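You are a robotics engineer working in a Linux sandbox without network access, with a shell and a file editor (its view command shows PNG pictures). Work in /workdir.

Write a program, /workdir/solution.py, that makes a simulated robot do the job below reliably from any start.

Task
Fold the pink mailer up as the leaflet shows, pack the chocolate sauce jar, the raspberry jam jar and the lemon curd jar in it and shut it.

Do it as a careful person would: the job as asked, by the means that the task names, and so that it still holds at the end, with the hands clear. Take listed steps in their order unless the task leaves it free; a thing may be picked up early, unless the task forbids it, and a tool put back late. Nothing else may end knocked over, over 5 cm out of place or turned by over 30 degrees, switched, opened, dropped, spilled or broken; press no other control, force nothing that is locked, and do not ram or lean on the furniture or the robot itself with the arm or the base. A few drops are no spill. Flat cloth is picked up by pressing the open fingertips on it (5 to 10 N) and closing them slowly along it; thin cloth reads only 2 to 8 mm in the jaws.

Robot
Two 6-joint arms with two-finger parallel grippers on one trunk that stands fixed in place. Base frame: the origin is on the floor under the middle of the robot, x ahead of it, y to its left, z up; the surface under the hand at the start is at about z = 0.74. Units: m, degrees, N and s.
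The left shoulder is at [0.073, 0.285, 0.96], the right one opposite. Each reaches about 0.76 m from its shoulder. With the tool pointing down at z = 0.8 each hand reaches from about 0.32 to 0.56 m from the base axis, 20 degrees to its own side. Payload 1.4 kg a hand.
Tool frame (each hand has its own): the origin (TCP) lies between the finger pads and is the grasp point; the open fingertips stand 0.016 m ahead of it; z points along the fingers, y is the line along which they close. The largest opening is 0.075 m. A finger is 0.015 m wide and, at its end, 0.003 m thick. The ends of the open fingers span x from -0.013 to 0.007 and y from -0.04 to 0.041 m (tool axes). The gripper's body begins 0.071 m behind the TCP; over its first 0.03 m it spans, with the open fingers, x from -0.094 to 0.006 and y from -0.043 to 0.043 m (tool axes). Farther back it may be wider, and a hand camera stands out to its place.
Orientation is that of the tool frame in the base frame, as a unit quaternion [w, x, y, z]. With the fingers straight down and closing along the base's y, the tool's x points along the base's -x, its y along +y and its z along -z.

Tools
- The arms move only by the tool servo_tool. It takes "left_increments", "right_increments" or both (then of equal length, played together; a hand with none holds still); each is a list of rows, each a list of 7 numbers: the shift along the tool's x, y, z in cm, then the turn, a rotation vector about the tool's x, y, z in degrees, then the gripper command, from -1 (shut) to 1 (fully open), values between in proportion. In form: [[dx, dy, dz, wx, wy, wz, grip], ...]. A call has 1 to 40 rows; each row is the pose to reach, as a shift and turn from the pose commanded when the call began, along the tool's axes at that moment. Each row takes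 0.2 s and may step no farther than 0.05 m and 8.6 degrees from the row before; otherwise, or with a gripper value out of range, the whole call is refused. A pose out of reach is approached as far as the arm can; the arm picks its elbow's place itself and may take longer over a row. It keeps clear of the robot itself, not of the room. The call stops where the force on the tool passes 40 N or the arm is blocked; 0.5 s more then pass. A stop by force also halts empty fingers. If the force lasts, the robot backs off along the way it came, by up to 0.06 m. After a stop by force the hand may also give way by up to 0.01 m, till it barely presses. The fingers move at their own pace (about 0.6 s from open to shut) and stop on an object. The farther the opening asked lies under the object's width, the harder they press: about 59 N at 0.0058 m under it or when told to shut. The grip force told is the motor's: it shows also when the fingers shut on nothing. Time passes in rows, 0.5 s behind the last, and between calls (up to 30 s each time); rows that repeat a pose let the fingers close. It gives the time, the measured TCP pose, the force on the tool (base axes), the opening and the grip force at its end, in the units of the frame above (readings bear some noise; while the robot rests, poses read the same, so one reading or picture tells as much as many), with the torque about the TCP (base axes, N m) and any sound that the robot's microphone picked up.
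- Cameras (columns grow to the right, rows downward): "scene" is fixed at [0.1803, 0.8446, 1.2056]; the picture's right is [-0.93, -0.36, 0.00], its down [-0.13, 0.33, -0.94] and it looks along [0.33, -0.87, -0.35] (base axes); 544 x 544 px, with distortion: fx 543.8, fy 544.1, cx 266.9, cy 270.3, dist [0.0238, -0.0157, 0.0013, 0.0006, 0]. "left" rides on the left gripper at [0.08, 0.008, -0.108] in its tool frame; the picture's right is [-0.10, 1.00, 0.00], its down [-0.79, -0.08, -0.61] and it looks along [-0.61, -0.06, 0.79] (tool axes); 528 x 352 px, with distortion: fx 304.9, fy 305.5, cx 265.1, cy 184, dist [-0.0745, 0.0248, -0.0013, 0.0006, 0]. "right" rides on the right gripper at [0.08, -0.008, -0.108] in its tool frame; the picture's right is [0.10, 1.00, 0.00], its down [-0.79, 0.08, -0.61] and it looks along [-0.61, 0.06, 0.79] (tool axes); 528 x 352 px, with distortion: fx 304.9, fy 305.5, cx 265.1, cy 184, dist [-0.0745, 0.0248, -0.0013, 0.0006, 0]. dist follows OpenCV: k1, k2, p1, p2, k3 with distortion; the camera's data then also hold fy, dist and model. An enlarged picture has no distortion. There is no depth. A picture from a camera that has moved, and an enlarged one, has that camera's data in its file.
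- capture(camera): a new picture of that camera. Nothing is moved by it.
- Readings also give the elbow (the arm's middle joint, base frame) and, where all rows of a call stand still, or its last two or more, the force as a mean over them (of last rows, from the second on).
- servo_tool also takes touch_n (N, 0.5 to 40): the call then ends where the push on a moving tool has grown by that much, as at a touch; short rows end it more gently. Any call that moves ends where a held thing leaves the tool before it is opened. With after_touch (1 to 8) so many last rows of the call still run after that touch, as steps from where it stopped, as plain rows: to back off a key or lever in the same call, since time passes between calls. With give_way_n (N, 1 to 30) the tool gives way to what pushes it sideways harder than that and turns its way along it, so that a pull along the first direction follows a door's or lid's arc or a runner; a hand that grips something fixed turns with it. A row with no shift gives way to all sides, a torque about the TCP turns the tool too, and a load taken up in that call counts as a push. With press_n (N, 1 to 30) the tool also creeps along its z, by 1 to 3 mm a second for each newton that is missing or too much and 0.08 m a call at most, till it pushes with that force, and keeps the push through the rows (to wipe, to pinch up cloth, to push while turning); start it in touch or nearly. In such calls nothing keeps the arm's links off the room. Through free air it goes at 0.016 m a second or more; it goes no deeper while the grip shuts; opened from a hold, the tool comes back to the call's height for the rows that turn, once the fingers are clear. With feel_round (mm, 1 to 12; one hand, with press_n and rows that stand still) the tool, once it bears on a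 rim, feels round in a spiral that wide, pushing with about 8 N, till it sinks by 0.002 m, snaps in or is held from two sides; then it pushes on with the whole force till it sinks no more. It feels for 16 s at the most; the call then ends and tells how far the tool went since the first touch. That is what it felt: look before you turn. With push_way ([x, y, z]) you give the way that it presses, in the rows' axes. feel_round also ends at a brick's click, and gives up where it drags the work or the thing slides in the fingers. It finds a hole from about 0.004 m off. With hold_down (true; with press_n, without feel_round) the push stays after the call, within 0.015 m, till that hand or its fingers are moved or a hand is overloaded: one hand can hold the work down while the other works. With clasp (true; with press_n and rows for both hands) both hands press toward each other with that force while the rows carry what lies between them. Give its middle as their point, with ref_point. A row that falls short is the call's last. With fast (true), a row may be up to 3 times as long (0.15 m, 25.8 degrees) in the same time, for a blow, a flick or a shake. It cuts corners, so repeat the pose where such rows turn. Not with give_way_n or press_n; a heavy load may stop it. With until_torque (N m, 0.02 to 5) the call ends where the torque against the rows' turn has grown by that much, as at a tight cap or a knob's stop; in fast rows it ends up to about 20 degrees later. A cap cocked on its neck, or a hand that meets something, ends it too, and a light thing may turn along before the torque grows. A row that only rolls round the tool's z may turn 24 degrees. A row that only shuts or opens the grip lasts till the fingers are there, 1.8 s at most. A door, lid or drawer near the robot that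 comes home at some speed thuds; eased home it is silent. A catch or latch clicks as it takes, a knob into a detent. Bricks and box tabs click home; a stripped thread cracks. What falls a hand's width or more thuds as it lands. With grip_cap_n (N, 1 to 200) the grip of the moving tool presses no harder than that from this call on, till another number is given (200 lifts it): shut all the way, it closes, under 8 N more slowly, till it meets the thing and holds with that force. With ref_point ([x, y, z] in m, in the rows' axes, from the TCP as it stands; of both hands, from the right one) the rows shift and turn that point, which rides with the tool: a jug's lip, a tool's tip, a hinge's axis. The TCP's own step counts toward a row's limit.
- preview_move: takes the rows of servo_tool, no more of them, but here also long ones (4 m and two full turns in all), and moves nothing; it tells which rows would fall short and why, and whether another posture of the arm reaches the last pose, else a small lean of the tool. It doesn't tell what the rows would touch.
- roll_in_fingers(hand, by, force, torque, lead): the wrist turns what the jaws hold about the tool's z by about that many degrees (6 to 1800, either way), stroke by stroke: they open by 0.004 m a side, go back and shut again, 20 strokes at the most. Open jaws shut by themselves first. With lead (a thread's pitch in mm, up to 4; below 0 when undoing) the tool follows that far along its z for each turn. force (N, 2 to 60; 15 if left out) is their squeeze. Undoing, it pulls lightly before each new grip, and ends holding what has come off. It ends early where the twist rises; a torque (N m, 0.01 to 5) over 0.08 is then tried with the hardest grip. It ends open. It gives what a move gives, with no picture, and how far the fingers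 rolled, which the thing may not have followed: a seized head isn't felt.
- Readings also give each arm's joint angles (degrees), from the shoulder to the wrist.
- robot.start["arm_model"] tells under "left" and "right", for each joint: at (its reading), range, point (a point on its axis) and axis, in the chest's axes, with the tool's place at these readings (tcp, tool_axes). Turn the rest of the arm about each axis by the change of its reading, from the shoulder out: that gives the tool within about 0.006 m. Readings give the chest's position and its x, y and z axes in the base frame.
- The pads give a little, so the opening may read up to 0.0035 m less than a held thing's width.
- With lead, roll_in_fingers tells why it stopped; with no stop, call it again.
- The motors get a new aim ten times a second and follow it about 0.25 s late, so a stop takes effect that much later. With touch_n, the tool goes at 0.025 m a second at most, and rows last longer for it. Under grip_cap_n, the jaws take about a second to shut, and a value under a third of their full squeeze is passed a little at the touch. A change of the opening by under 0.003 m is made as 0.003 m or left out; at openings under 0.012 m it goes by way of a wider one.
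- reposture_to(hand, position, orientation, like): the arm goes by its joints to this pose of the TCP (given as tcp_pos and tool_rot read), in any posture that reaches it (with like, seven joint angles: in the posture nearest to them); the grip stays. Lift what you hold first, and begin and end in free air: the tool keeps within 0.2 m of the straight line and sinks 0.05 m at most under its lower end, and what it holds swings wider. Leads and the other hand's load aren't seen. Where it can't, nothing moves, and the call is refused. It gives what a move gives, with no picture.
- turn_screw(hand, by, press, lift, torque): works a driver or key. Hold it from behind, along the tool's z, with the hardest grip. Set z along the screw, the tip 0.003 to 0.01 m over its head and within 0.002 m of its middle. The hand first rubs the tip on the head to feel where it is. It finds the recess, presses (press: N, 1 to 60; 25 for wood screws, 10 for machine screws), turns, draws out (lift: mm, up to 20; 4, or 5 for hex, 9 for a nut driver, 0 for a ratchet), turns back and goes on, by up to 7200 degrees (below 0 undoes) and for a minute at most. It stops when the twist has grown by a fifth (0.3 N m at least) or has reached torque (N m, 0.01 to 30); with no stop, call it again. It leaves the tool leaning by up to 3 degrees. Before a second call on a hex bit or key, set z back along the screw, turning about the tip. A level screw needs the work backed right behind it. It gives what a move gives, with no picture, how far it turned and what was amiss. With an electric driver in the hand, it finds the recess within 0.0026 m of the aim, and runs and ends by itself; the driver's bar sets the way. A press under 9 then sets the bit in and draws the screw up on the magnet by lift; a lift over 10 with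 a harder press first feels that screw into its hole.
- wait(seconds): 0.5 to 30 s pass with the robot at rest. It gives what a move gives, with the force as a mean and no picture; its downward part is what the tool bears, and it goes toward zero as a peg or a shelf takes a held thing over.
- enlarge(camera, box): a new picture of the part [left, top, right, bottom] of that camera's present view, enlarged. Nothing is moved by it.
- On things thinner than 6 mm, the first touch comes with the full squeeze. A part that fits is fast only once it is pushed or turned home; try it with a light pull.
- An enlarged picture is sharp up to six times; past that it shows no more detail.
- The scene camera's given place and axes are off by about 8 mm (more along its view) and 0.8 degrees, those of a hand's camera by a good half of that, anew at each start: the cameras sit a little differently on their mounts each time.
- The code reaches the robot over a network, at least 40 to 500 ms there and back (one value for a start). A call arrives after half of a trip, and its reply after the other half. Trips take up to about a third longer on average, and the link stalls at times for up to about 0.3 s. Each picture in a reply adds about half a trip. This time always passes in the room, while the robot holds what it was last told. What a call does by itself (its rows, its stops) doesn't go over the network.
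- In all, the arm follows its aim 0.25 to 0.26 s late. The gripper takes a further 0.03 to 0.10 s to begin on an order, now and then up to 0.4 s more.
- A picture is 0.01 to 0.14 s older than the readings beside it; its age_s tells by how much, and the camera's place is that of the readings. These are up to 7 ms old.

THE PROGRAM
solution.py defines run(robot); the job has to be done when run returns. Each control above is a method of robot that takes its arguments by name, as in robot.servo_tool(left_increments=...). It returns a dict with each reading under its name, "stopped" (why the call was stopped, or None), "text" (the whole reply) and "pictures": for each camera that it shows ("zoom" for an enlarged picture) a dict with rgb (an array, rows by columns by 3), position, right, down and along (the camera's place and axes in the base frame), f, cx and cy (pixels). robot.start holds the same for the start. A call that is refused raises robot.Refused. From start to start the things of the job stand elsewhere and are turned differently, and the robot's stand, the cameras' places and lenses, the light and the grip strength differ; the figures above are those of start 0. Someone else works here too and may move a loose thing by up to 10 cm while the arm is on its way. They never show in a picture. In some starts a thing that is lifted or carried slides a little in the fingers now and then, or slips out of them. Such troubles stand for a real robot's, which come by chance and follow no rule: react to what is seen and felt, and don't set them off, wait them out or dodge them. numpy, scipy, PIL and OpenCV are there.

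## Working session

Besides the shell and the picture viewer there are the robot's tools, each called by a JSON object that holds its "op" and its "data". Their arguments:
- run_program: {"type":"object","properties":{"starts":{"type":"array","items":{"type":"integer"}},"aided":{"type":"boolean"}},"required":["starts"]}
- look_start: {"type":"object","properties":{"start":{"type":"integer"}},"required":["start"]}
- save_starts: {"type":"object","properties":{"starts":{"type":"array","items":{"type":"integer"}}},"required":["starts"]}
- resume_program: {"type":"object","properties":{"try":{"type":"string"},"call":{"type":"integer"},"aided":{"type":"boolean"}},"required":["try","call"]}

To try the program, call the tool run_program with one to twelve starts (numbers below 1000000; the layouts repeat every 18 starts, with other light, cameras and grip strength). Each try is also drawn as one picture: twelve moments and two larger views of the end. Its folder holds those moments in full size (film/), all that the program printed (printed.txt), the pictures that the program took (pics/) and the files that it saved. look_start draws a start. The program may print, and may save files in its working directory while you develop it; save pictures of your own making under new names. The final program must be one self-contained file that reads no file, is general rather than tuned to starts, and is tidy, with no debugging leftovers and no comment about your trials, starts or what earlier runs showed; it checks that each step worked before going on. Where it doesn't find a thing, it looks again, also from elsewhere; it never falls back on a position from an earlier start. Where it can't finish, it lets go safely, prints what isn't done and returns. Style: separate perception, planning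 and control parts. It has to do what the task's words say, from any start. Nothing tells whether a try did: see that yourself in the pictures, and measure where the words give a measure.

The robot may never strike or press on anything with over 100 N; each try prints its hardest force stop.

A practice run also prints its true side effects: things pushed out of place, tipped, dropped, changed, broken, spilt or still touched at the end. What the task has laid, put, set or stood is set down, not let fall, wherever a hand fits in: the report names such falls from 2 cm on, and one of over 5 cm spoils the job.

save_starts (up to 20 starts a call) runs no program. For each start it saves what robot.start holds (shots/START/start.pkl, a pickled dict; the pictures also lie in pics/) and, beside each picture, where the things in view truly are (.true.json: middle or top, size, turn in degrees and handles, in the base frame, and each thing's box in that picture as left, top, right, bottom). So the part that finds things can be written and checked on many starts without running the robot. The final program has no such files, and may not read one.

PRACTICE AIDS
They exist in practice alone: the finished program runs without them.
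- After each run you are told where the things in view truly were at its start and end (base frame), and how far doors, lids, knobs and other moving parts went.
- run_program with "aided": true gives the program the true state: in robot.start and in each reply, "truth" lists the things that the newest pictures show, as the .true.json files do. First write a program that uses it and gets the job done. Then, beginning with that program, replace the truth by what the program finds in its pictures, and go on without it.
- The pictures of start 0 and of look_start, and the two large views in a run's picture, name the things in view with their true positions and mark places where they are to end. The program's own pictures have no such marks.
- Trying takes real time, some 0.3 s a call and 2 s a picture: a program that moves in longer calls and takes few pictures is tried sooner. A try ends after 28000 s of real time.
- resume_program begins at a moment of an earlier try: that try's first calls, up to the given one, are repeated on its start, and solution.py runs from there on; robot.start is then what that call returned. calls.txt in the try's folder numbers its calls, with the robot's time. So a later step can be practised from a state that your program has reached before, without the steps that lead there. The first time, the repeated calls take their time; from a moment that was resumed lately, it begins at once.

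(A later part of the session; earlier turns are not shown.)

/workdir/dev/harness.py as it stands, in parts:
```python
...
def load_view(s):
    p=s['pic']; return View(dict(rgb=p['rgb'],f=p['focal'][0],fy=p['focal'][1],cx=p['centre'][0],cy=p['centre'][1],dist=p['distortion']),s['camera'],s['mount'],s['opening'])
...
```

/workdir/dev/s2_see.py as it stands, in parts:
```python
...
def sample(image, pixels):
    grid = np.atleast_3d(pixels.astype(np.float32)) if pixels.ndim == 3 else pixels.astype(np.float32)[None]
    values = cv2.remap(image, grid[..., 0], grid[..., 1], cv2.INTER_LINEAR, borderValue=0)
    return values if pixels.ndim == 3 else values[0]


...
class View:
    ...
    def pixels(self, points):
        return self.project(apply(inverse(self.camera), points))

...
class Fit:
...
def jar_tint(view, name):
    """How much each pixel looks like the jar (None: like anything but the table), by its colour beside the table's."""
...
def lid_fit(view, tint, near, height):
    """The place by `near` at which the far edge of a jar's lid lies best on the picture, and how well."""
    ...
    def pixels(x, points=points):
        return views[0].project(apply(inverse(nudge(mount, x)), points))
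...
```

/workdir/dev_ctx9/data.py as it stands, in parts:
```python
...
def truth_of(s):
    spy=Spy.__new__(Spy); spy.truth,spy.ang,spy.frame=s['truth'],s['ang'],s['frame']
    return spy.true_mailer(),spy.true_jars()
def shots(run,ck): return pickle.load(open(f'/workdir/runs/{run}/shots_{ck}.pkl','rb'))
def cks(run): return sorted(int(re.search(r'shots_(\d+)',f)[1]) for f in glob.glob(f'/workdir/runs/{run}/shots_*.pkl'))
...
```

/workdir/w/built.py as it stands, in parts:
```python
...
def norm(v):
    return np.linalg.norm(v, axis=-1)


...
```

```bash
cd /workdir && cat dev/s1_geom.py; cat w/c2.py; cat dev/dry.py | head -70; nproc
```

```text
"""Fold a roll-end mailer, pack three jars in it and shut it.

Lengths are in mm and angles in degrees. The mailer's frame lies on the table under the middle of its
base: X to its right, Y toward its lid, Z up. Strokes are written for the left side (side = -1) and
mirrored for the right one (side = +1).
"""
import re

import cv2
import numpy as np
from scipy.optimize import least_squares
from scipy.spatial import cKDTree
from scipy.spatial.transform import Rotation

# ----------------------------------------------------------------------------------------------
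# Geometry
# ----------------------------------------------------------------------------------------------
def note(*a): pass                                                                      # DEV
UP = np.array([0., 0., 1.])
LEFT, RIGHT = BOTH = -1, 1
TABLE = 740.0


def turn(vector):
    return Rotation.from_rotvec(np.array(vector, float), degrees=True).as_matrix()


def turn_of(matrix):
    return Rotation.from_matrix(matrix).as_rotvec(degrees=True)


def frame(rotation=np.eye(3), position=(0, 0, 0)):
    pose = np.eye(4)
    pose[:3, :3], pose[:3, 3] = rotation, position
    return pose


def inverse(pose):
    return frame(pose[:3, :3].T, -pose[:3, :3].T @ pose[:3, 3])


def apply(pose, points):
    return np.asarray(points, float) @ pose[:3, :3].T + pose[:3, 3]


def nudge(pose, x):
    """The pose shifted by x[:3] and turned by x[3:6] in its own axes."""
    return pose @ frame(turn(x[3:6]), x[:3])


def difference(a, b):
    d = inverse(a) @ b
    return np.r_[d[:3, 3], turn_of(d[:3, :3])]


def between(a, b, share):
    return nudge(a, difference(a, b) * share)


def shifted(pose, shift):
    return frame(pose[:3, :3], pose[:3, 3] + shift)


def on_table(x, y, yaw):
    return frame(turn(UP * yaw), (x, y, TABLE))


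def polar(angle):
    return np.array([np.cos(np.radians(angle)), np.sin(np.radians(angle))])


def norm(v):
    return np.linalg.norm(v, axis=-1)


def ramp(value, low, high):
    return np.clip((value - low) / (high - low), 0, 1)


def block(xs, ys, zs):
    return [(x, y, z) for x in xs for y in ys for z in zs]


def filled(corners):
    """Points all through a convex solid."""
    corners = np.array(corners, float)
    return np.concatenate([np.linspace(a, b, int(norm(b - a) / 18) + 2) for k, a in enumerate(corners) for b in corners[:k]])


# ----------------------------------------------------------------------------------------------
# Model of the arms
# ----------------------------------------------------------------------------------------------
UPPER_ARM, FOREARM, ELBOW_KINK, WRIST, HAND, FINGER_OFFSET = 264.1, 252.1, np.radians(13.74), 74.0, 166.3, 44.0
JOINT_LOW = np.array([-148, -88, 2, -88, 2, -118.])
JOINT_HIGH = np.array([148, 118, 175, 88, 178, 118.])
STIFFNESS = np.radians([80, 80, 80, 10, 10, 10.])       # N m per degree of the servos
FLEX = np.array([.04, .04, .04, .9, .9, .9])             # degrees per N m that the motors do not see
OPENING = 75.0
TIP = np.array([0, 0, 16.])
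FINGER = np.array([(5, 0, 16), (5, 2.4, 16), (-4, 0, 16), (-4, 2.4, 16), (5, 7, -11), (5, 22.4, -48), (5, 22.4, -71),
                   (5, 2.5, -71), (-15, 0, 4), (-45, 1.5, -27), (-94, 2.5, -57), (-94, 20, -57), (-94, 20, -71)])
FINGER_EDGES = np.concatenate([np.linspace(a, b, 28) for a, b in (
    ((5, 0, 16), (5, 0, -38)), ((5, 2.4, 16), (5, 7, -11)), ((5, 7, -11), (5, 18, -38)),
    ((-4, 0, 16), (-45, 1.5, -27)), ((-4, 2.4, 16), (-45, 9, -27)))])
FINGER_SILHOUETTE = [[(5, 59.86, -48), (5, 44.54, -11.43), (4.75, 39.88, 16), (4, 37.5, 16)],
                     [(-4, 37.5, 18.5), (-15, 36.86, 4.14), (-45, 39.04, -27)]]
FINGER_SOLID = filled(FINGER)
HAND_SOLIDS = [filled(block((-94, 6), (-43, 43), (-71, -101))), filled(block((-72, -16), (-28, 28), (-101, -200))),
               filled(block((72, 102), (-22, 22), (-100, -135)))]
WRIST_SOLID = filled(block((-76, 45), (-25, 25), (-25, 25)))


def arm_base(side):
    return np.array([60.2, -300. * side, 960.])


def joints_for(side, pose):
    """Joint angles that put the tool at the pose, and the reach that is left over."""
    x, z = pose[:3, 0], pose[:3, 2]
    wrist = pose[:3, 3] - HAND * z - FINGER_OFFSET * x - arm_base(side)
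    azimuth = np.arctan2(wrist[1], wrist[0])
    out = np.array([np.cos(azimuth), np.sin(azimuth), 0])
    pitch = np.arctan2(z @ out, z[2]) % (2 * np.pi)
    a, b = wrist @ out - 20 - WRIST * np.sin(pitch), wrist[2] - WRIST * np.cos(pitch)
    bend = np.arccos(np.clip((a * a + b * b - UPPER_ARM ** 2 - FOREARM ** 2) / (2 * UPPER_ARM * FOREARM), -1, 1))
    shoulder = np.arctan2(a, b) - np.arctan2(FOREARM * np.sin(bend), UPPER_ARM + FOREARM * np.cos(bend))
    elbow = bend + ELBOW_KINK
    x0 = np.cos(pitch) * out - np.sin(pitch) * UP
    swing = np.arccos(np.clip(z[0] * out[1] - z[1] * out[0], -1, 1))
    roll = np.arctan2(np.cross(x, x0) @ z, x0 @ x)
    angles = np.degrees([-azimuth, shoulder, elbow, pitch - shoulder - elbow, swing, roll])
    return angles, UPPER_ARM + FOREARM - np.hypot(a, b)


def arm_chain(side, angles):
    """Tool pose, and a point and the direction of each joint's axis."""
    a, b, c, d, e, f = np.radians(angles)
    out, across = np.array([np.cos(a), -np.sin(a), 0]), np.array([np.sin(a), np.cos(a), 0])

    def way(pitch):
        return np.sin(pitch) * out + np.cos(pitch) * UP
    links = [arm_base(side), 20 * out, UPPER_ARM * way(b), FOREARM * way(b + c - ELBOW_KINK), WRIST * way(b + c + d), np.zeros(3)]
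    points = np.cumsum(links, axis=0)
    x0, z = way(b + c + d + np.pi / 2), np.sin(e) * way(b + c + d) - np.cos(e) * across
    x = np.cos(f) * x0 + np.sin(f) * np.cross(x0, z)
    pose = frame(np.c_[x, np.cross(z, x), z], points[5] + HAND * z + FINGER_OFFSET * x)
    return pose, points, np.array([-UP, across, across, across, -x0, -z])


def joint_torques(points, axes, at, force):
    return (axes * np.cross((at - points) / 1000, force)).sum(1)


def gravity_torques(side, angles):
    pose, p, axes = arm_chain(side, angles)
    masses = [(1.3, (p[1] + p[2]) / 2), (1.0, (p[2] + p[3]) / 2), (.45, (p[3] + p[4]) / 2),
              (.35, p[4] + 20 * pose[:3, 2]), (.65, p[4] + pose[:3, :3] @ (10, 0, 75))]
    return sum(joint_torques(p, axes, at, -9.81 * mass * UP) * (np.arange(6) <= k + 1) for k, (mass, at) in enumerate(masses))


def comfort(side, pose):
    """How far the pose keeps from the arm's limits; below 0 it is out of reach."""
    angles, slack = joints_for(side, pose)
    return min(slack / 3, (angles - JOINT_LOW).min(), (JOINT_HIGH - angles).min())


def hand_solids(opening):
    return [(FINGER_SOLID + (0, opening / 2, 0)) * (1, which, 1) for which in (1, -1)] + HAND_SOLIDS


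def hand_points(side, pose, opening):
    """Points all through the fingers, the hand, its camera and the wrist's housing."""
    _, points, axes = arm_chain(side, joints_for(side, pose)[0])
    housing = frame(np.c_[-axes[4], axes[3], np.cross(axes[3], axes[4])], points[4])
    return np.r_[apply(pose, np.concatenate(hand_solids(opening))), apply(housing, WRIST_SOLID)]


def hand_rotation(head, pitch=0, roll=0):
    """head: where the hand's camera looks, from X; pitch points the fingers that way, roll to the left of it."""
    return turn(UP * head) @ turn((roll, 0, 0)) @ turn((0, -pitch, 0)) @ np.diag([-1., 1, -1])


class Goal:
    """A true tool pose, an opening (None: as it is) and a force that the tool's point `at` is to exert there."""

    def __init__(self, pose, jaw=None, force=(0, 0, 0), at=TIP):
        self.pose, self.jaw, self.force, self.at = pose, jaw, np.array(force, float), np.array(at, float)


def finger_tip(which, opening):
    return np.array([0, which * opening / 2, 16])


# ----------------------------------------------------------------------------------------------
# Model of the mailer and the jars
# ----------------------------------------------------------------------------------------------
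CARD = 3.0
JAR_RADIUS, JAR_HEIGHT = 22., 39.
LID_RADIUS, LID_HEIGHT = 21.5, 33.5


def blank_panels():
    """name -> (parent, hinge point, hinge direction, cut lines, outline), all in the flat blank."""
    def mirrored(points):
        return [(-x, y) for x, y in points]

    def flipped(points):
        return [(x, -y) for x, y in points]

    def strip(x, y0, y1):
        return [(x, y0), (x, y1), (-x, y1), (-x, y0)]
    notch = [(11 * c, -119.3 + 11 * s) for c, s in polar(np.linspace(0, 180, 7)).T]
    lip = [(100, -119.3), *notch, (-100, -119.3)]
    tuck = [(86.6, 229.3), (86.7, 262), (85, 269.6), (80.5, 276.5), (73.2, 281.5), (65.5, 283.2)]
    tuck += mirrored(tuck)[::-1]
    slot = [(93.9, 17.5), (93.9, 41.5), (99, 41.5), (99, 17.5), (93.9, 17.5)]
    slots = [slot, mirrored(slot), flipped(slot), flipped(mirrored(slot))]
    ear = [(100, -116.5), (126, -115), (151.3, -101), (151.3, -63.2), (147.7, -59.6), (100, -59.6)]
    outer = [(103.3, 56.2), (108.5, 57.6), (166.3, 57.6)]
    top = [(166.3, 53.6), (173, 53.3)]
    inner = [(173, 53.3), (233, 50.4), (233, 40.8), (236, 38.3), (236, 20.6), (233, 18.4)]
    inner += flipped(inner)[::-1]
    wing = [(92.1, 121.7), (100.5, 122.7), (108.6, 126.1), (118.2, 132.8), (128, 142.7), (138.6, 157), (145, 167.2),
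            (145, 201.8), (92.1, 221)]
    panels = {'base': (None, (0, 56.5), (-1, 0), slots, strip(103.3, -56.5, 56.5)),
              'front': ('base', (0, -56.5), (-1, 0), [lip], [(100, -56.5), *lip, (-100, -56.5)]),
              'back': ('base', (0, 56.5), (1, 0), [], strip(100, 56.5, 119.4)),
              'lid': ('back', (0, 119.4), (1, 0), [], strip(92.1, 119.4, 229.3)),
              'tuck': ('lid', (0, 229.3), (1, 0), [tuck], tuck)}
    for side in (LEFT, RIGHT):
        sided = mirrored if side == LEFT else list
        for name, parent, x, cuts, outline in (
                ('front ear', 'front', 100, [ear], ear),
                ('back ear', 'back', 100, [flipped(ear)], flipped(ear)),
                ('outer wall', 'base', 103.3, [outer, flipped(outer)], outer + flipped(outer)[::-1]),
                ('wall top', part(side, 'outer wall'), 166.3, [top, flipped(top)], top + flipped(top)[::-1]),
                ('inner wall', part(side, 'wall top'), 173, [inner], inner),
                ('wing', 'lid', 92.1, [wing], wing)):
            panels[part(side, name)] = (parent, (side * x, 0), (0, -side), [sided(c) for c in cuts], sided(outline))
    return panels


def part(side, name=''):
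    return ('left ' if side == LEFT else 'right ') + name


PANELS = blank_panels()
NAMES = list(PANELS)
MAP_ORIGIN = np.array([250, 130])


def panel_map():
    """Half-millimetre raster of the flat blank that holds each panel's number."""
    numbers = np.full((860, 1000), -1, np.int32)
    shapes = [(PANELS[name][4], k) for k, name in enumerate(NAMES)] + [(slot, -1) for slot in PANELS['base'][3]]
    for outline, number in shapes:
        cv2.fillPoly(numbers, [np.round((np.array(outline) + MAP_ORIGIN) * 2).astype(np.int32)], number)
    return numbers


PANEL_MAP = panel_map()


def panel_at(xy):
    cell = np.clip(np.round((xy + MAP_ORIGIN) * 2).astype(int), 0, np.array(PANEL_MAP.shape[::-1]) - 1)
    return PANEL_MAP[cell[..., 1], cell[..., 0]]


def rim_samples():
    """Points along all edges: panel number, that of the panel hinged there or -1, place, direction, outward direction."""
    rows = []
    for number, (parent, point, axis, cuts, outline) in enumerate(PANELS.values()):
        crease = [corner for corner in outline if abs(np.subtract(corner, point) @ np.abs(axis)[::-1]) < .1]
        for cut, other in [(cut, -1) for cut in cuts] + ([(crease, NAMES.index(parent))] if parent else []):
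            for a, b in zip(np.array(cut[:-1], float), np.array(cut[1:], float)):
                length = norm(b - a)
                along = (b - a) / length
                out = np.array([along[1], -along[0]])
                if panel_at((a + b) / 2 + 1.2 * out) == number:
                    out = -out
                count = round(length / 3) if length > 4 else 0
                rows += [(number, other, *(a + (b - a) * (k + .5) / count + out * (other >= 0)), 0, *along, 0, *out, 0) for k in range(count)]
    rows = np.array(rows)
    return *rows[:, :2].T.astype(int), rows[:, 2:5], rows[:, 5:8], rows[:, 8:11]


def outline_samples():
    outlines = [np.array([(*corner, 0) for corner in panel[4]]) for panel in PANELS.values()]
    outlines = [np.concatenate([np.linspace(a, b, int(norm(b - a) / 30) + 1, endpoint=False) for a, b in zip(o, np.roll(o, -1, 0))])
                for o in outlines]
    return np.repeat(np.arange(len(outlines)), [len(o) for o in outlines]), np.concatenate(outlines)


def face_samples(step):
    grid = np.stack(np.meshgrid(np.arange(-240, 241, step), np.arange(-115, 290, step), [0.]), -1).reshape(-1, 3)
    numbers = panel_at(grid[:, :2])
    return numbers[numbers >= 0], grid[numbers >= 0]


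RIM_PANEL, RIM_NEIGHBOUR, RIM_POINT, RIM_ALONG, RIM_OUT = rim_samples()
OUTLINE_PANEL, OUTLINE_POINT = outline_samples()
FACE_PANEL, FACE_POINT = face_samples(12)


def hinge(point, axis, angle):
    rotation, point = turn(np.array([*axis, 0.]) * angle), np.array([*point, 0.])
    return frame(rotation, point - rotation @ point)


def panel_frames(angles):
    """For each panel, the pose that takes it from the flat blank to its place in the mailer's frame."""
    frames = {None: frame(position=UP * CARD / 2)}
    for name, (parent, point, axis, _, _) in PANELS.items():
        frames[name] = frames[parent] @ hinge(point, axis, angles.get(name, 0.))
    return np.array([frames[name] for name in NAMES])


def placed(frames, numbers, points):
    return np.einsum('nij,nj->ni', frames[numbers, :3, :3], points) + frames[numbers, :3, 3]


def in_sight(frames, eye, points, numbers):
    """Which points are not hidden from the eye by a panel other than their own."""
    eyes = np.einsum('pji,pj->pi', frames[:, :3, :3], eye - frames[:, :3, 3])[:, None]
    local = np.einsum('pji,pnj->pni', frames[:, :3, :3], points[None] - frames[:, None, :3, 3])
    crosses = local[..., 2] * eyes[..., 2] < 0
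    share = eyes[..., 2] / np.where(crosses, eyes[..., 2] - local[..., 2], 1)
    hit = panel_at(eyes[..., :2] + (local[..., :2] - eyes[..., :2]) * share[..., None])
    each = np.arange(len(frames))[:, None]
    return ~(crosses & (hit == each) & (each != numbers)).any(0)


def named(side, name):
    return name if name in PANELS else part(side, name)


class Mailer:
    """Where the mailer lies and how far each crease is folded; the base's angle is its tilt about its back edge."""

    def __init__(self, place, angles=()):
        self.place = np.array(place, float)
        self.pose = on_table(*self.place)
        self.angles = dict(dict.fromkeys(NAMES, 0.), **dict(angles))

    def but(self, angles):
        return Mailer(self.place, {**self.angles, **angles})

    def at(self, place):
        return Mailer(place, self.angles)

    def angle(self, side, name):
        return self.angles[named(side, name)]

    def point(self, name, flat):
        """Where a point of a panel is in the mailer's frame."""
        return apply(panel_frames(self.angles)[NAMES.index(name)], flat)

    def hand(self, side, point, head, pitch=0, roll=0, at=TIP):
        """Tool pose that puts the tool's point `at` on a point, all as written for the left side."""
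        if side == RIGHT:
            point, head, roll, at = np.multiply(point, (-1, 1, 1)), 180 - head, -roll, np.multiply(at, (1, -1, 1))
        rotation = hand_rotation(head, pitch, roll)
        return self.pose @ frame(rotation, point - rotation @ at)

    def against(self, side, name, flat, head, pitch=0, roll=0, force=0, jaw=0, at=TIP, face=1):
        """Goal at which the fingers, their point `at` by a panel's point, bear on its outer (1) or inner (-1) face."""
        number = NAMES.index(named(side, name))
        panel = self.pose @ panel_frames(self.angles)[number]
        pose = self.hand(side, self.local(side, apply(panel, (-side * flat[0], flat[1], 0))), head, pitch, roll, at)
        fingers = np.concatenate([(FINGER_EDGES + (0, jaw / 2, 0)) * (1, which, 1) for which in (1, -1) if which * at[1] * side <= 0])
        points = apply(inverse(panel) @ pose, fingers)
        depth = (face * points[panel_at(points[:, :2]) == number, 2]).max(initial=0) + CARD / 2
        push = face * panel[:3, 2]
        return Goal(shifted(pose, -depth * push), jaw, force * push, np.multiply(at, (1, -side, 1)))

    def cloud(self):
        frames = panel_frames(self.angles)
        return apply(self.pose, np.r_[placed(frames, FACE_PANEL, FACE_POINT), placed(frames, RIM_PANEL, RIM_POINT)])

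    def vector(self, side, vector):
        return self.pose[:3, :3] @ np.multiply(vector, (-side, 1, 1))

    def local(self, side, point):
        return apply(inverse(self.pose), point) * (-side, 1, 1)
import sys; sys.path.insert(0,'/workdir/dev')
from data import *
last=[0,None]
def nt(*a): last[:]=float(a[2]),a[3]
s2_see.note=nt
T=[];F=[];C=[];E=[];B=[]
for run in '060_start10 061_start10 061_start17 074_start201 074_start211 074_start217'.split():
  for ck in cks(run):
    S=shots(run,ck)
    if not any(w in S[-1]['tag'] for w in('room','calib','packing')): continue
    for k,s in enumerate(S):
        if 'calib' in s['tag'] and k<len(S)-4: continue
        v=load_view(s); m,J=truth_of(s); h=v.camera[2,3]-TABLE
        vis={n:sample(cv2.erode(v.clear,np.ones((15,15)),borderValue=0),v.pixels(np.array([[*p,TABLE+39]])))[0]>.9 and not (abs(m.local(LEFT,(*p,0))[:2])<(90,50)).all() for n,p in J.items()}
        if h<170:
            for n,p in J.items():
                if vis[n] and norm(v.camera[:2,3]-p)<170:
                    t=jar_tint(v,None); a=lid_fit(v,t,p,TABLE+LID_HEIGHT); C.append(a[0]); u=(p-v.camera[:2,3]); u/=norm(u)
                    E+=[lid_fit(v,t,p+d,TABLE+LID_HEIGHT)[0] for d in (70*u,70*u[::-1]*(1,-1),-70*u[::-1]*(1,-1))]
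                    print('close',run[-3:],ck,n[:4],'%.2f'%a[0],a[1]-p,np.round(E[-3:],2).tolist())
        elif h>280:
            for n,p in J.items():
                if vis[n] and norm(v.camera[:2,3]-p)<400: find_jar([v],None,p,(20,20)); T.append((last[0],n[:4]))
            for p in J.values(): v.hide(apply(inverse(v.camera),jar_cloud(p)))
            find_jar([v],None); F.append((last[0],run[-3:],ck,k,last[1]))
print([t for t in sorted(T)[:20]],len(T),np.median([t[0] for t in T]))
for f in sorted(F,key=lambda f:-f[0])[:12]: print(f)
"""Development only: run the job on an ideal robot, and tell how near each step comes to the limits."""
import sys; sys.path.insert(0,'/workdir/dev')
from harness import *
import coll, json, glob
class Fake:
    class Refused(Exception): pass
    def __init__(s,start):
        s.start=pickle.load(open(f'/workdir/shots/{start}/start.pkl','rb')); s.rows=[]; s.job=None
        s.things={t['name']:t for f in glob.glob(f'/workdir/shots/{start}/pics/*.true.json') for t in json.load(open(f))['things']}
        s.pose={side:Arm(side,s.start).reading for side in BOTH}; s.jaw={side:75 for side in BOTH}
    def reply(s):
        r=dict(stopped=None,text='click, click',time=0)
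        for side in BOTH:
            n=part(side).strip(); x,y,z,w=Rotation.from_matrix(s.pose[side][:3,:3]).as_quat()
            jar=any(norm(s.pose[side][:2,3]-p)<12 for p in s.job.jars.values()) and s.pose[side][2,3]<TABLE+35 or s.job.rig.arms[side].laden
            r.update({n+'_tool_rot':[w,x,y,z],n+'_tcp_pos':s.pose[side][:3,3]/1000,n+'_gripper_width':max(s.jaw[side],42 if jar else 2)/1000,n+'_contact_force':[0,0,0],n+'_grasp_force':0})
        return r
    def servo_tool(s,**k):
        base=dict(s.pose); n=len(k.get('left_increments') or k['right_increments']); assert n<=40
        for i in range(n):
            for side in BOTH:
                rows=k.get(part(side).strip()+'_increments')
                if rows:
                    p=nudge(base[side],np.array(rows[i][:6])*(10,10,10,1,1,1)); d=difference(s.pose[side],p); assert norm(d[:3])<50 and norm(d[3:])<8.6,d
                    s.pose[side]=p; s.jaw[side]=(rows[i][6]+1)*37.5
            s.rows.append((dict(s.pose),dict(s.jaw)))
        s.calls=getattr(s,'calls',0)+1
        return s.reply()
def summary(f,tag):
    rows=f.rows[::2]+f.rows[-1:]; out=[]
    for side in BOTH:
        P=[hand_points(side,p[side],j[side]) for p,j in rows]; cf=min(comfort(side,p[side]) for p,j in rows); A=np.concatenate(P)
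        gd=np.maximum(A[:,0]-155,A[:,2]-855).min()
        lf=np.maximum(550+.65*(A[:,2]-740)-A[:,0],45-A[:,1]).min()
        jar=min([np.hypot(np.maximum(norm(A[:,:2]-j)-22,0),np.maximum(A[:,2]-779,0)).min() for j in f.job.jars.values()],default=99)
        out.append('jar%3d cf%3d gd%4d leaf%4d y%5d'%(jar,cf,gd,lf,(A[:,1]*-side).max()*-side))
    g=min(coll.gap(p[LEFT],p[RIGHT])[0] for p,j in rows)
    print('%-34s'%tag,' | '.join(out),'gap',g,'rows',len(f.rows)); f.rows=[]
def dry(start):
    f=Fake(start); job=f.job=Job(f)
    s4_ctl.Arm.learn=lambda *a:None; Rig.settle=lambda *a,**k:None; Rig.look=lambda *a:None
    m=f.things['pink mailer']; job.mailer=Mailer((m['centre'][0]*1000,m['centre'][1]*1000,m['yaw']))
    job.jars={n:np.array(f.things[n]['centre'][:2])*1000 for n in JARS}
    s5_job.checkpoint=lambda job,tag:summary(f,tag)
    Job.survey=lambda s:s.look_from(lookout(s.mailer),LOOKOUTS)
    Job.find_jars=lambda s:s.look_from(MIDDLE,JAR_LOOKOUTS[0])
    Job.approach=Job.travel; s5_job.find_jar=lambda v,n,p,*a:p
    def check(s):
        s.look_from(lookout(s.mailer),[INSIDE_VIEW]); s.survey()
        for n,p in list(s.jars.items()):
            q=s.mailer.local(LEFT,(*p,TABLE))[:2]
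            if (abs(q)<(82,42)).all(): s.packed[n]=q; del s.jars[n]
    Job.check_packing=check
    return f,job
if __name__=='__main__':
  for st in sys.argv[1:]:
    f,job=dry(int(st)); job.rest(*BOTH); f.rows=[]
    if len(sys.argv)>2: s5_job.checkpoint=lambda *a:None
    before=dict(job.jars)
    job.ensure('making room', lambda: not job.in_the_way(), lambda: job.park_jar(job.in_the_way()[0]), job.find_jars, 6)
    tag=st+' '+' '.join('%d,%d'%tuple(job.jars[n])+'*'*int(norm(job.jars[n]-before[n])>1) for n in JARS)
    if len(sys.argv)>2:
        job.bring(SLANTED,(9,12,4)); summary(f,tag)
        job.mailer=HOME.but({part(s,n):90 for s in BOTH for n in SIDE_CREASES+('front ear','back ear')}|dict(front=90,back=90,lid=-21)); job.survey(); f.rows=[]; job.pack(); summary(f,'   pack')
    else: print(tag); job.fold_walls(); job.turn_in_ears(); job.fold_sides(); job.pack(); job.close(); print(f.calls)
2
```

```bash
cd /workdir && cat dev/sub.py dev/data.py dev/evj.py; sed -n 1,74p dev/coll.py | head -30; grep -E "release|lowered|took|jars" runs/074_start211/log.txt | tail -40 | cut -c1-220
```

```text
def sub(f,a,b,n=1):
    f='/workdir/dev/'+f; s=open(f).read(); assert s.count(a)>=1,(f,a); open(f,'w').write(s.replace(a,b) if n==0 else s.replace(a,b,n))
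"""Development only: saved shots with their truth."""
import sys; sys.path.insert(0,'/workdir/dev')
from harness import *
import glob
def truth_of(s):
    spy=Spy.__new__(Spy); spy.truth,spy.ang,spy.frame=s['truth'],s['ang'],s['frame']
    return spy.true_mailer(),spy.true_jars()
def shots(run,ck): return pickle.load(open(f'/workdir/runs/{run}/shots_{ck}.pkl','rb'))
def cks(run): return sorted(int(re.search(r'shots_(\d+)',f)[1]) for f in glob.glob(f'/workdir/runs/{run}/shots_*.pkl'))
def draw(v,m,camera=None,rim=None,scale=1):
    im=cv2.resize(v.rgb,None,fx=scale,fy=scale,interpolation=cv2.INTER_CUBIC).copy()
    rim=rim or Rim(v,inverse(m.pose)@(v.camera if camera is None else camera),m.angles)
    for p,s in zip(rim.pixels,rim.support()): cv2.circle(im,tuple(int(round(c)) for c in (p+.5)*scale-.5),1,(0,200,0) if s>.2 else (0,0,255),-1)
    return im
def sheet(ims,cols,name='a',scale=1):
    ims=[cv2.resize(i,None,fx=scale,fy=scale,interpolation=cv2.INTER_AREA) for i in ims]; ims+=[ims[0]*0]*(-len(ims)%cols)
    cv2.imwrite(f'/workdir/w/{name}.png',np.vstack([np.hstack(ims[i:i+cols]) for i in range(0,len(ims),cols)])[...,::-1])
from data import *
import time
last=[0]
def nt(*a): last[0]=float(a[2])
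s2_see.note=nt
R=[]
for run in sys.argv[1:]:
  for ck in cks(run):
    S=shots(run,ck)
    if not any(w in S[-1]['tag'] for w in('room','calib','packing')): continue
    for k,s in enumerate(S):
        if 'calib' in s['tag'] and k<len(S)-4: continue
        v=load_view(s); m,J=truth_of(s)
        for n,p in J.items():
            c=v.pixels(np.array([[*p,TABLE+39]])); vis=sample(cv2.erode(v.clear,np.ones((15,15)),borderValue=0),c)[0]>.9
            f=find_jar([v],n,(450,0),(300,620)); d=norm(v.camera[:2,3]-p)
            e=None if f is None else f-p; u=(p-v.camera[:2,3])/d
            if vis or f is not None: print(run[-2:],ck,k,n[:4],'vis' if vis else 'HID','d%3d h%3d'%(d,v.camera[2,3]-TABLE),'%.2f'%last[0],'MISS' if f is None else 'away %.1f side %.1f'%(e@u,e[1]*u[0]-e[0]*u[1]))
"""Development only: clearance of the hand from the card."""
from s1_geom import *
from scipy.spatial import ConvexHull, Delaunay
from scipy.ndimage import distance_transform_edt
np.set_printoptions(precision=1, suppress=True, linewidth=170)
DT=np.array([distance_transform_edt(PANEL_MAP!=k)/2 for k in range(len(NAMES))])
def surf(pts,step):
    pts=np.array(pts,float); h=ConvexHull(pts); out=[]
    for a,b,c in pts[h.simplices]:
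        n=int(max(norm(a-b),norm(b-c),norm(a-c))/step)+1
        out+=[a+(b-a)*i/n+(c-a)*j/n for i in range(n+1) for j in range(n+1-i)]
    out=np.array(out); return out[np.unique(np.round(out/step*1.3),axis=0,return_index=True)[1]]
def box(x,y,z): return [(a,b,c) for a in x for b in y for c in z]
F1=surf([(5,0,16),(5,2.4,16),(-4,0,16),(-4,2.4,16),(5,7,-11),(5,0,-11),(-15,0,4),(-15,3,4),(-29,0,-11),(-29,5,-11)],2)
F2=surf([(5,7,-11),(5,1,-11),(-29,1,-11),(-29,5,-11),(5,22.4,-48),(5,2.5,-48),(-45,1.5,-27),(-76,2.5,-48),(-76,18,-48)],4)
F3=surf([(5,22.4,-48),(5,2.5,-48),(-76,2.5,-48),(-76,18,-48),(5,22.4,-71),(5,2.5,-71),(-94,2.5,-57),(-94,20,-57),(-94,20,-71),(-94,2.5,-71)],4)
FING=np.r_[F1,F2,F3]
cyl=lambda x,r,zs:[(x+r*np.cos(a),r*np.sin(a),z) for a in np.arange(0,6.28,.52) for z in zs]
BODY=np.r_[surf(box((-94,6),(-43,43),(-71,-101)),5),surf(cyl(-44,32,(-101,-200)),6)]
CAM=np.r_[surf(box((72,102),(-22,22),(-100,-135)),5),surf(box((0,72),(-8,8),(-110,-125)),5)]
def cloud(opening):
    f=FING+(0,opening/2,0); pts=np.r_[f,f*(1,-1,1),BODY,CAM]
    lab=np.r_[np.where(np.r_[FING,FING][:,2]>8,0,1),np.full(len(BODY),2),np.full(len(CAM),3)]
    return pts,lab
LAB=['tip','finger','body','cam','wrist']
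JARS=[]
SIDE=[LEFT]
HOUS=surf([(x,30*np.cos(a),30*np.sin(a)) for a in np.arange(0,6.28,.52) for x in (-45,76)],8)
def housing(pose):
    _,p,ax=arm_chain(SIDE[0],joints_for(SIDE[0],pose)[0]); x=-ax[4]
   jars rasp [438. 212.] choc [ 347. -368.] lemo [ 529. -307.] | true rasp [439.9 210.6] t0 choc [ 348.6 -367.7] t0 lemo [ 526.9 -306.2] t0
#57 took raspberry jam jar l [-275  -64   23] miss [0 1 1] w42.4/29 F [-1  0  2] (448 -73 -102) 
#62 lowered l [-444  -91   40] miss [ 1 -3 -6] w42.4/30 F [ 1 -1  0] (448 -73 -102) 
#63 lowered l [-444  -91   34] miss [ 1 -2 -6] w42.4/30 F [ 0  0 -2] (448 -73 -102) 
#64 lowered l [-444  -91   27] miss [ 1 -2 -6] w42.4/30 F [ 1  1 -1] (448 -73 -102) 
   jars choc [ 347. -368.] lemo [ 530. -307.] rasp [452. 381.] | true rasp [450.2 380.4] t0 choc [ 348.6 -367.7] t0 lemo [ 526.9 -306.2] t0
   jars choc [ 348. -367.] lemo [ 465. -346.] rasp [451. 382.] | true rasp [450.2 380.4] t0 choc [ 348.6 -367.7] t0 lemo [ 463.1 -345.9] t0
#92 took lemon curd jar r [-273   70   24] miss [0 1 0] w42.0/29 F [0 1 0] (448 -73 -102) 
#98 lowered r [-280 -130   36] miss [-2 -2 -2] w42.0/29 F [ 0  0 -1] (448 -73 -102) 
#99 lowered r [-280 -131   30] miss [-1 -1 -2] w42.0/29 F [0 0 0] (448 -73 -102) 
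#100 lowered r [-280 -132   26] miss [-1 -1 -5] w42.0/29 F [0 0 3] (448 -73 -102) 
   jars choc [ 347. -368.] rasp [451. 382.] lemo [ 264. -314.] | true rasp [450.2 380.4] t0 choc [ 348.6 -367.7] t0 lemo [ 264.7 -314.1] t0
#644 took raspberry jam jar l [-344  121   22] miss [0 1 2] w42.4/30 F [0 0 1] (343 32 -88) lid:-20
#652 lowered l [-53  10  38] miss [ 1 -1 -1] w42.4/29 F [ 0 -1 -1] (343 32 -88) lid:-20
#653 lowered l [-52  10  33] miss [ 0 -1 -2] w42.4/29 F [ 0  0 -1] (343 32 -88) lid:-20
#654 lowered l [-52  11  27] miss [ 0 -2 -3] w42.4/30 F [0 0 1] (343 32 -88) lid:-20
   jars choc [ 348. -368.] lemo [ 264. -313.] rasp in [-51.8  11. ] | true rasp [353.5  88.3] t0 choc [ 348.6 -367.7] t0 lemo [ 264.7 -314.1] t0
#681 took lemon curd jar r [-351  -93   24] miss [0 0 0] w42.4/29 F [0 0 1] (345 33 -88) lid:-19
#687 lowered r [  1 -11  37] miss [-1  2  0] w42.3/29 F [-1  1 -1] (345 33 -88) lid:-19
#688 lowered r [  1 -10  32] miss [-1  1 -1] w42.3/30 F [-1  1  0] (345 33 -88) lid:-19
#689 lowered r [  1 -10  27] miss [-1  1 -3] w42.3/29 F [ 0 -1  3] (345 33 -88) lid:-19
   jars choc [ 347. -368.] rasp in [-52.   11.2] lemo in [ 9. -9.] | true rasp [352.5  87.3] t0 choc [ 348.6 -367.7] t0 lemo [333.3  25.6] t0
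#717 took chocolate sauce jar r [-408    0   24] miss [0 1 0] w41.8/28 F [1 0 2] (342 32 -89) lid:-19
#723 lowered r [-58   9  38] miss [ 0  0 -1] w41.8/28 F [0 0 0] (342 32 -89) lid:-19
#724 lowered r [-59  10  32] miss [ 1 -1 -1] w41.8/28 F [0 0 0] (342 32 -89) lid:-19
#725 lowered r [-58   9  27] miss [ 0  0 -3] w41.8/28 F [0 0 1] (342 32 -89) lid:-19
   jars rasp in [-51.7  10.7] choc in [69.3  8.7] lemo in [11.7 -8.4] | true rasp [353.5  86.3] t0 choc [357.1 -33.8] t0 lemo [336.3  24.6] t0
#867 lowered l [-12 -61 127] miss [ 0  0 -3] w75.0/0 F [0 0 1] (354 44 -89) rW:99 lid:46 lW:94 tuck:67
```

```bash
cd /workdir && cat > w/c3.py <<'EOF'
import sys; sys.path.insert(0,'/workdir/dev')
from data import *
for run in '060_start10 061_start10 061_start17 074_start201 074_start211 074_start217'.split():
  for ck in cks(run):
    S=shots(run,ck)
    if not any(w in S[-1]['tag'] for w in('room','packing')): continue
    for k,s in enumerate(S):
        v=load_view(s); m,J=truth_of(s); h=v.camera[2,3]-TABLE
        if h<170:
            for n,p in J.items():
                if norm(v.camera[:2,3]-p)<170 and sample(v.clear,v.pixels(np.array([[*p,TABLE+39]])))[0]>.9:
                    u=(p-v.camera[:2,3]); d=norm(u); u/=d; out=[]
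                    for H in (33.5,39):
                        a=lid_fit(v,jar_tint(v,None),p,TABLE+H); e=a[1]-p; out.append('%.2f away %5.1f side %5.1f'%(a[0],e@u,e[1]*u[0]-e[0]*u[1]))
                    print(run[-3:],ck,n[:4],'h%d d%d'%(h,d),*out,sep=' | ')
EOF
python3 w/c3.py
```

```text
t10 | 70 | rasp | h159 d110 | 0.33 away   0.6 side   2.1 | 0.40 away  -5.3 side   1.1
t10 | 72 | rasp | h159 d109 | 0.33 away   1.6 side   2.3 | 0.42 away  -4.3 side   1.2
t17 | 73 | choc | h156 d120 | 0.45 away  -1.1 side  -0.9 | 0.39 away  -8.2 side  -1.2
t17 | 93 | lemo | h157 d116 | 0.49 away   1.1 side   0.9 | 0.60 away  -5.1 side  -0.5
t17 | 114 | lemo | h159 d111 | 0.48 away   2.1 side  -0.7 | 0.58 away  -3.8 side  -1.6
201 | 75 | rasp | h156 d122 | 0.51 away   5.0 side   0.5 | 0.60 away  -2.1 side   0.8
201 | 98 | choc | h157 d104 | 0.46 away  -0.0 side  -2.0 | 0.50 away  -6.0 side  -2.0
201 | 617 | rasp | h158 d121 | 0.30 away   4.9 side   1.4 | 0.31 away  -2.1 side   0.8
201 | 653 | lemo | h134 d110 | 0.46 away   6.3 side   0.2 | 0.59 away  -2.2 side  -0.4
201 | 682 | choc | h144 d107 | 0.44 away   7.0 side  -1.3 | 0.45 away  -1.0 side  -1.0
211 | 74 | rasp | h158 d120 | 0.39 away   5.3 side   1.1 | 0.43 away  -0.6 side   0.8
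211 | 110 | lemo | h116 d133 | 0.48 away   9.8 side  -3.5 | 0.57 away  -2.2 side  -3.9
211 | 676 | rasp | h158 d118 | 0.45 away   5.9 side   1.4 | 0.53 away  -1.1 side   1.9
211 | 711 | lemo | h160 d120 | 0.46 away   6.8 side  -4.3 | 0.52 away  -0.2 side  -4.0
211 | 739 | choc | h136 d129 | 0.41 away   7.7 side  -4.5 | 0.45 away  -1.3 side  -3.9
217 | 99 | choc | h162 d124 | 0.39 away  -2.2 side  -2.9 | 0.38 away  -8.2 side  -2.4
217 | 138 | lemo | h159 d122 | 0.51 away  -0.2 side  -2.0 | 0.63 away  -7.2 side  -1.2
217 | 694 | rasp | h156 d110 | 0.33 away   2.0 side   0.3 | 0.34 away  -4.0 side  -0.6
217 | 734 | lemo | h134 d125 | 0.45 away   5.5 side  -5.6 | 0.57 away  -2.4 side  -3.8
217 | 765 | choc | h137 d125 | 0.34 away   2.6 side  -3.3 | 0.31 away  -6.5 side  -4.3
```

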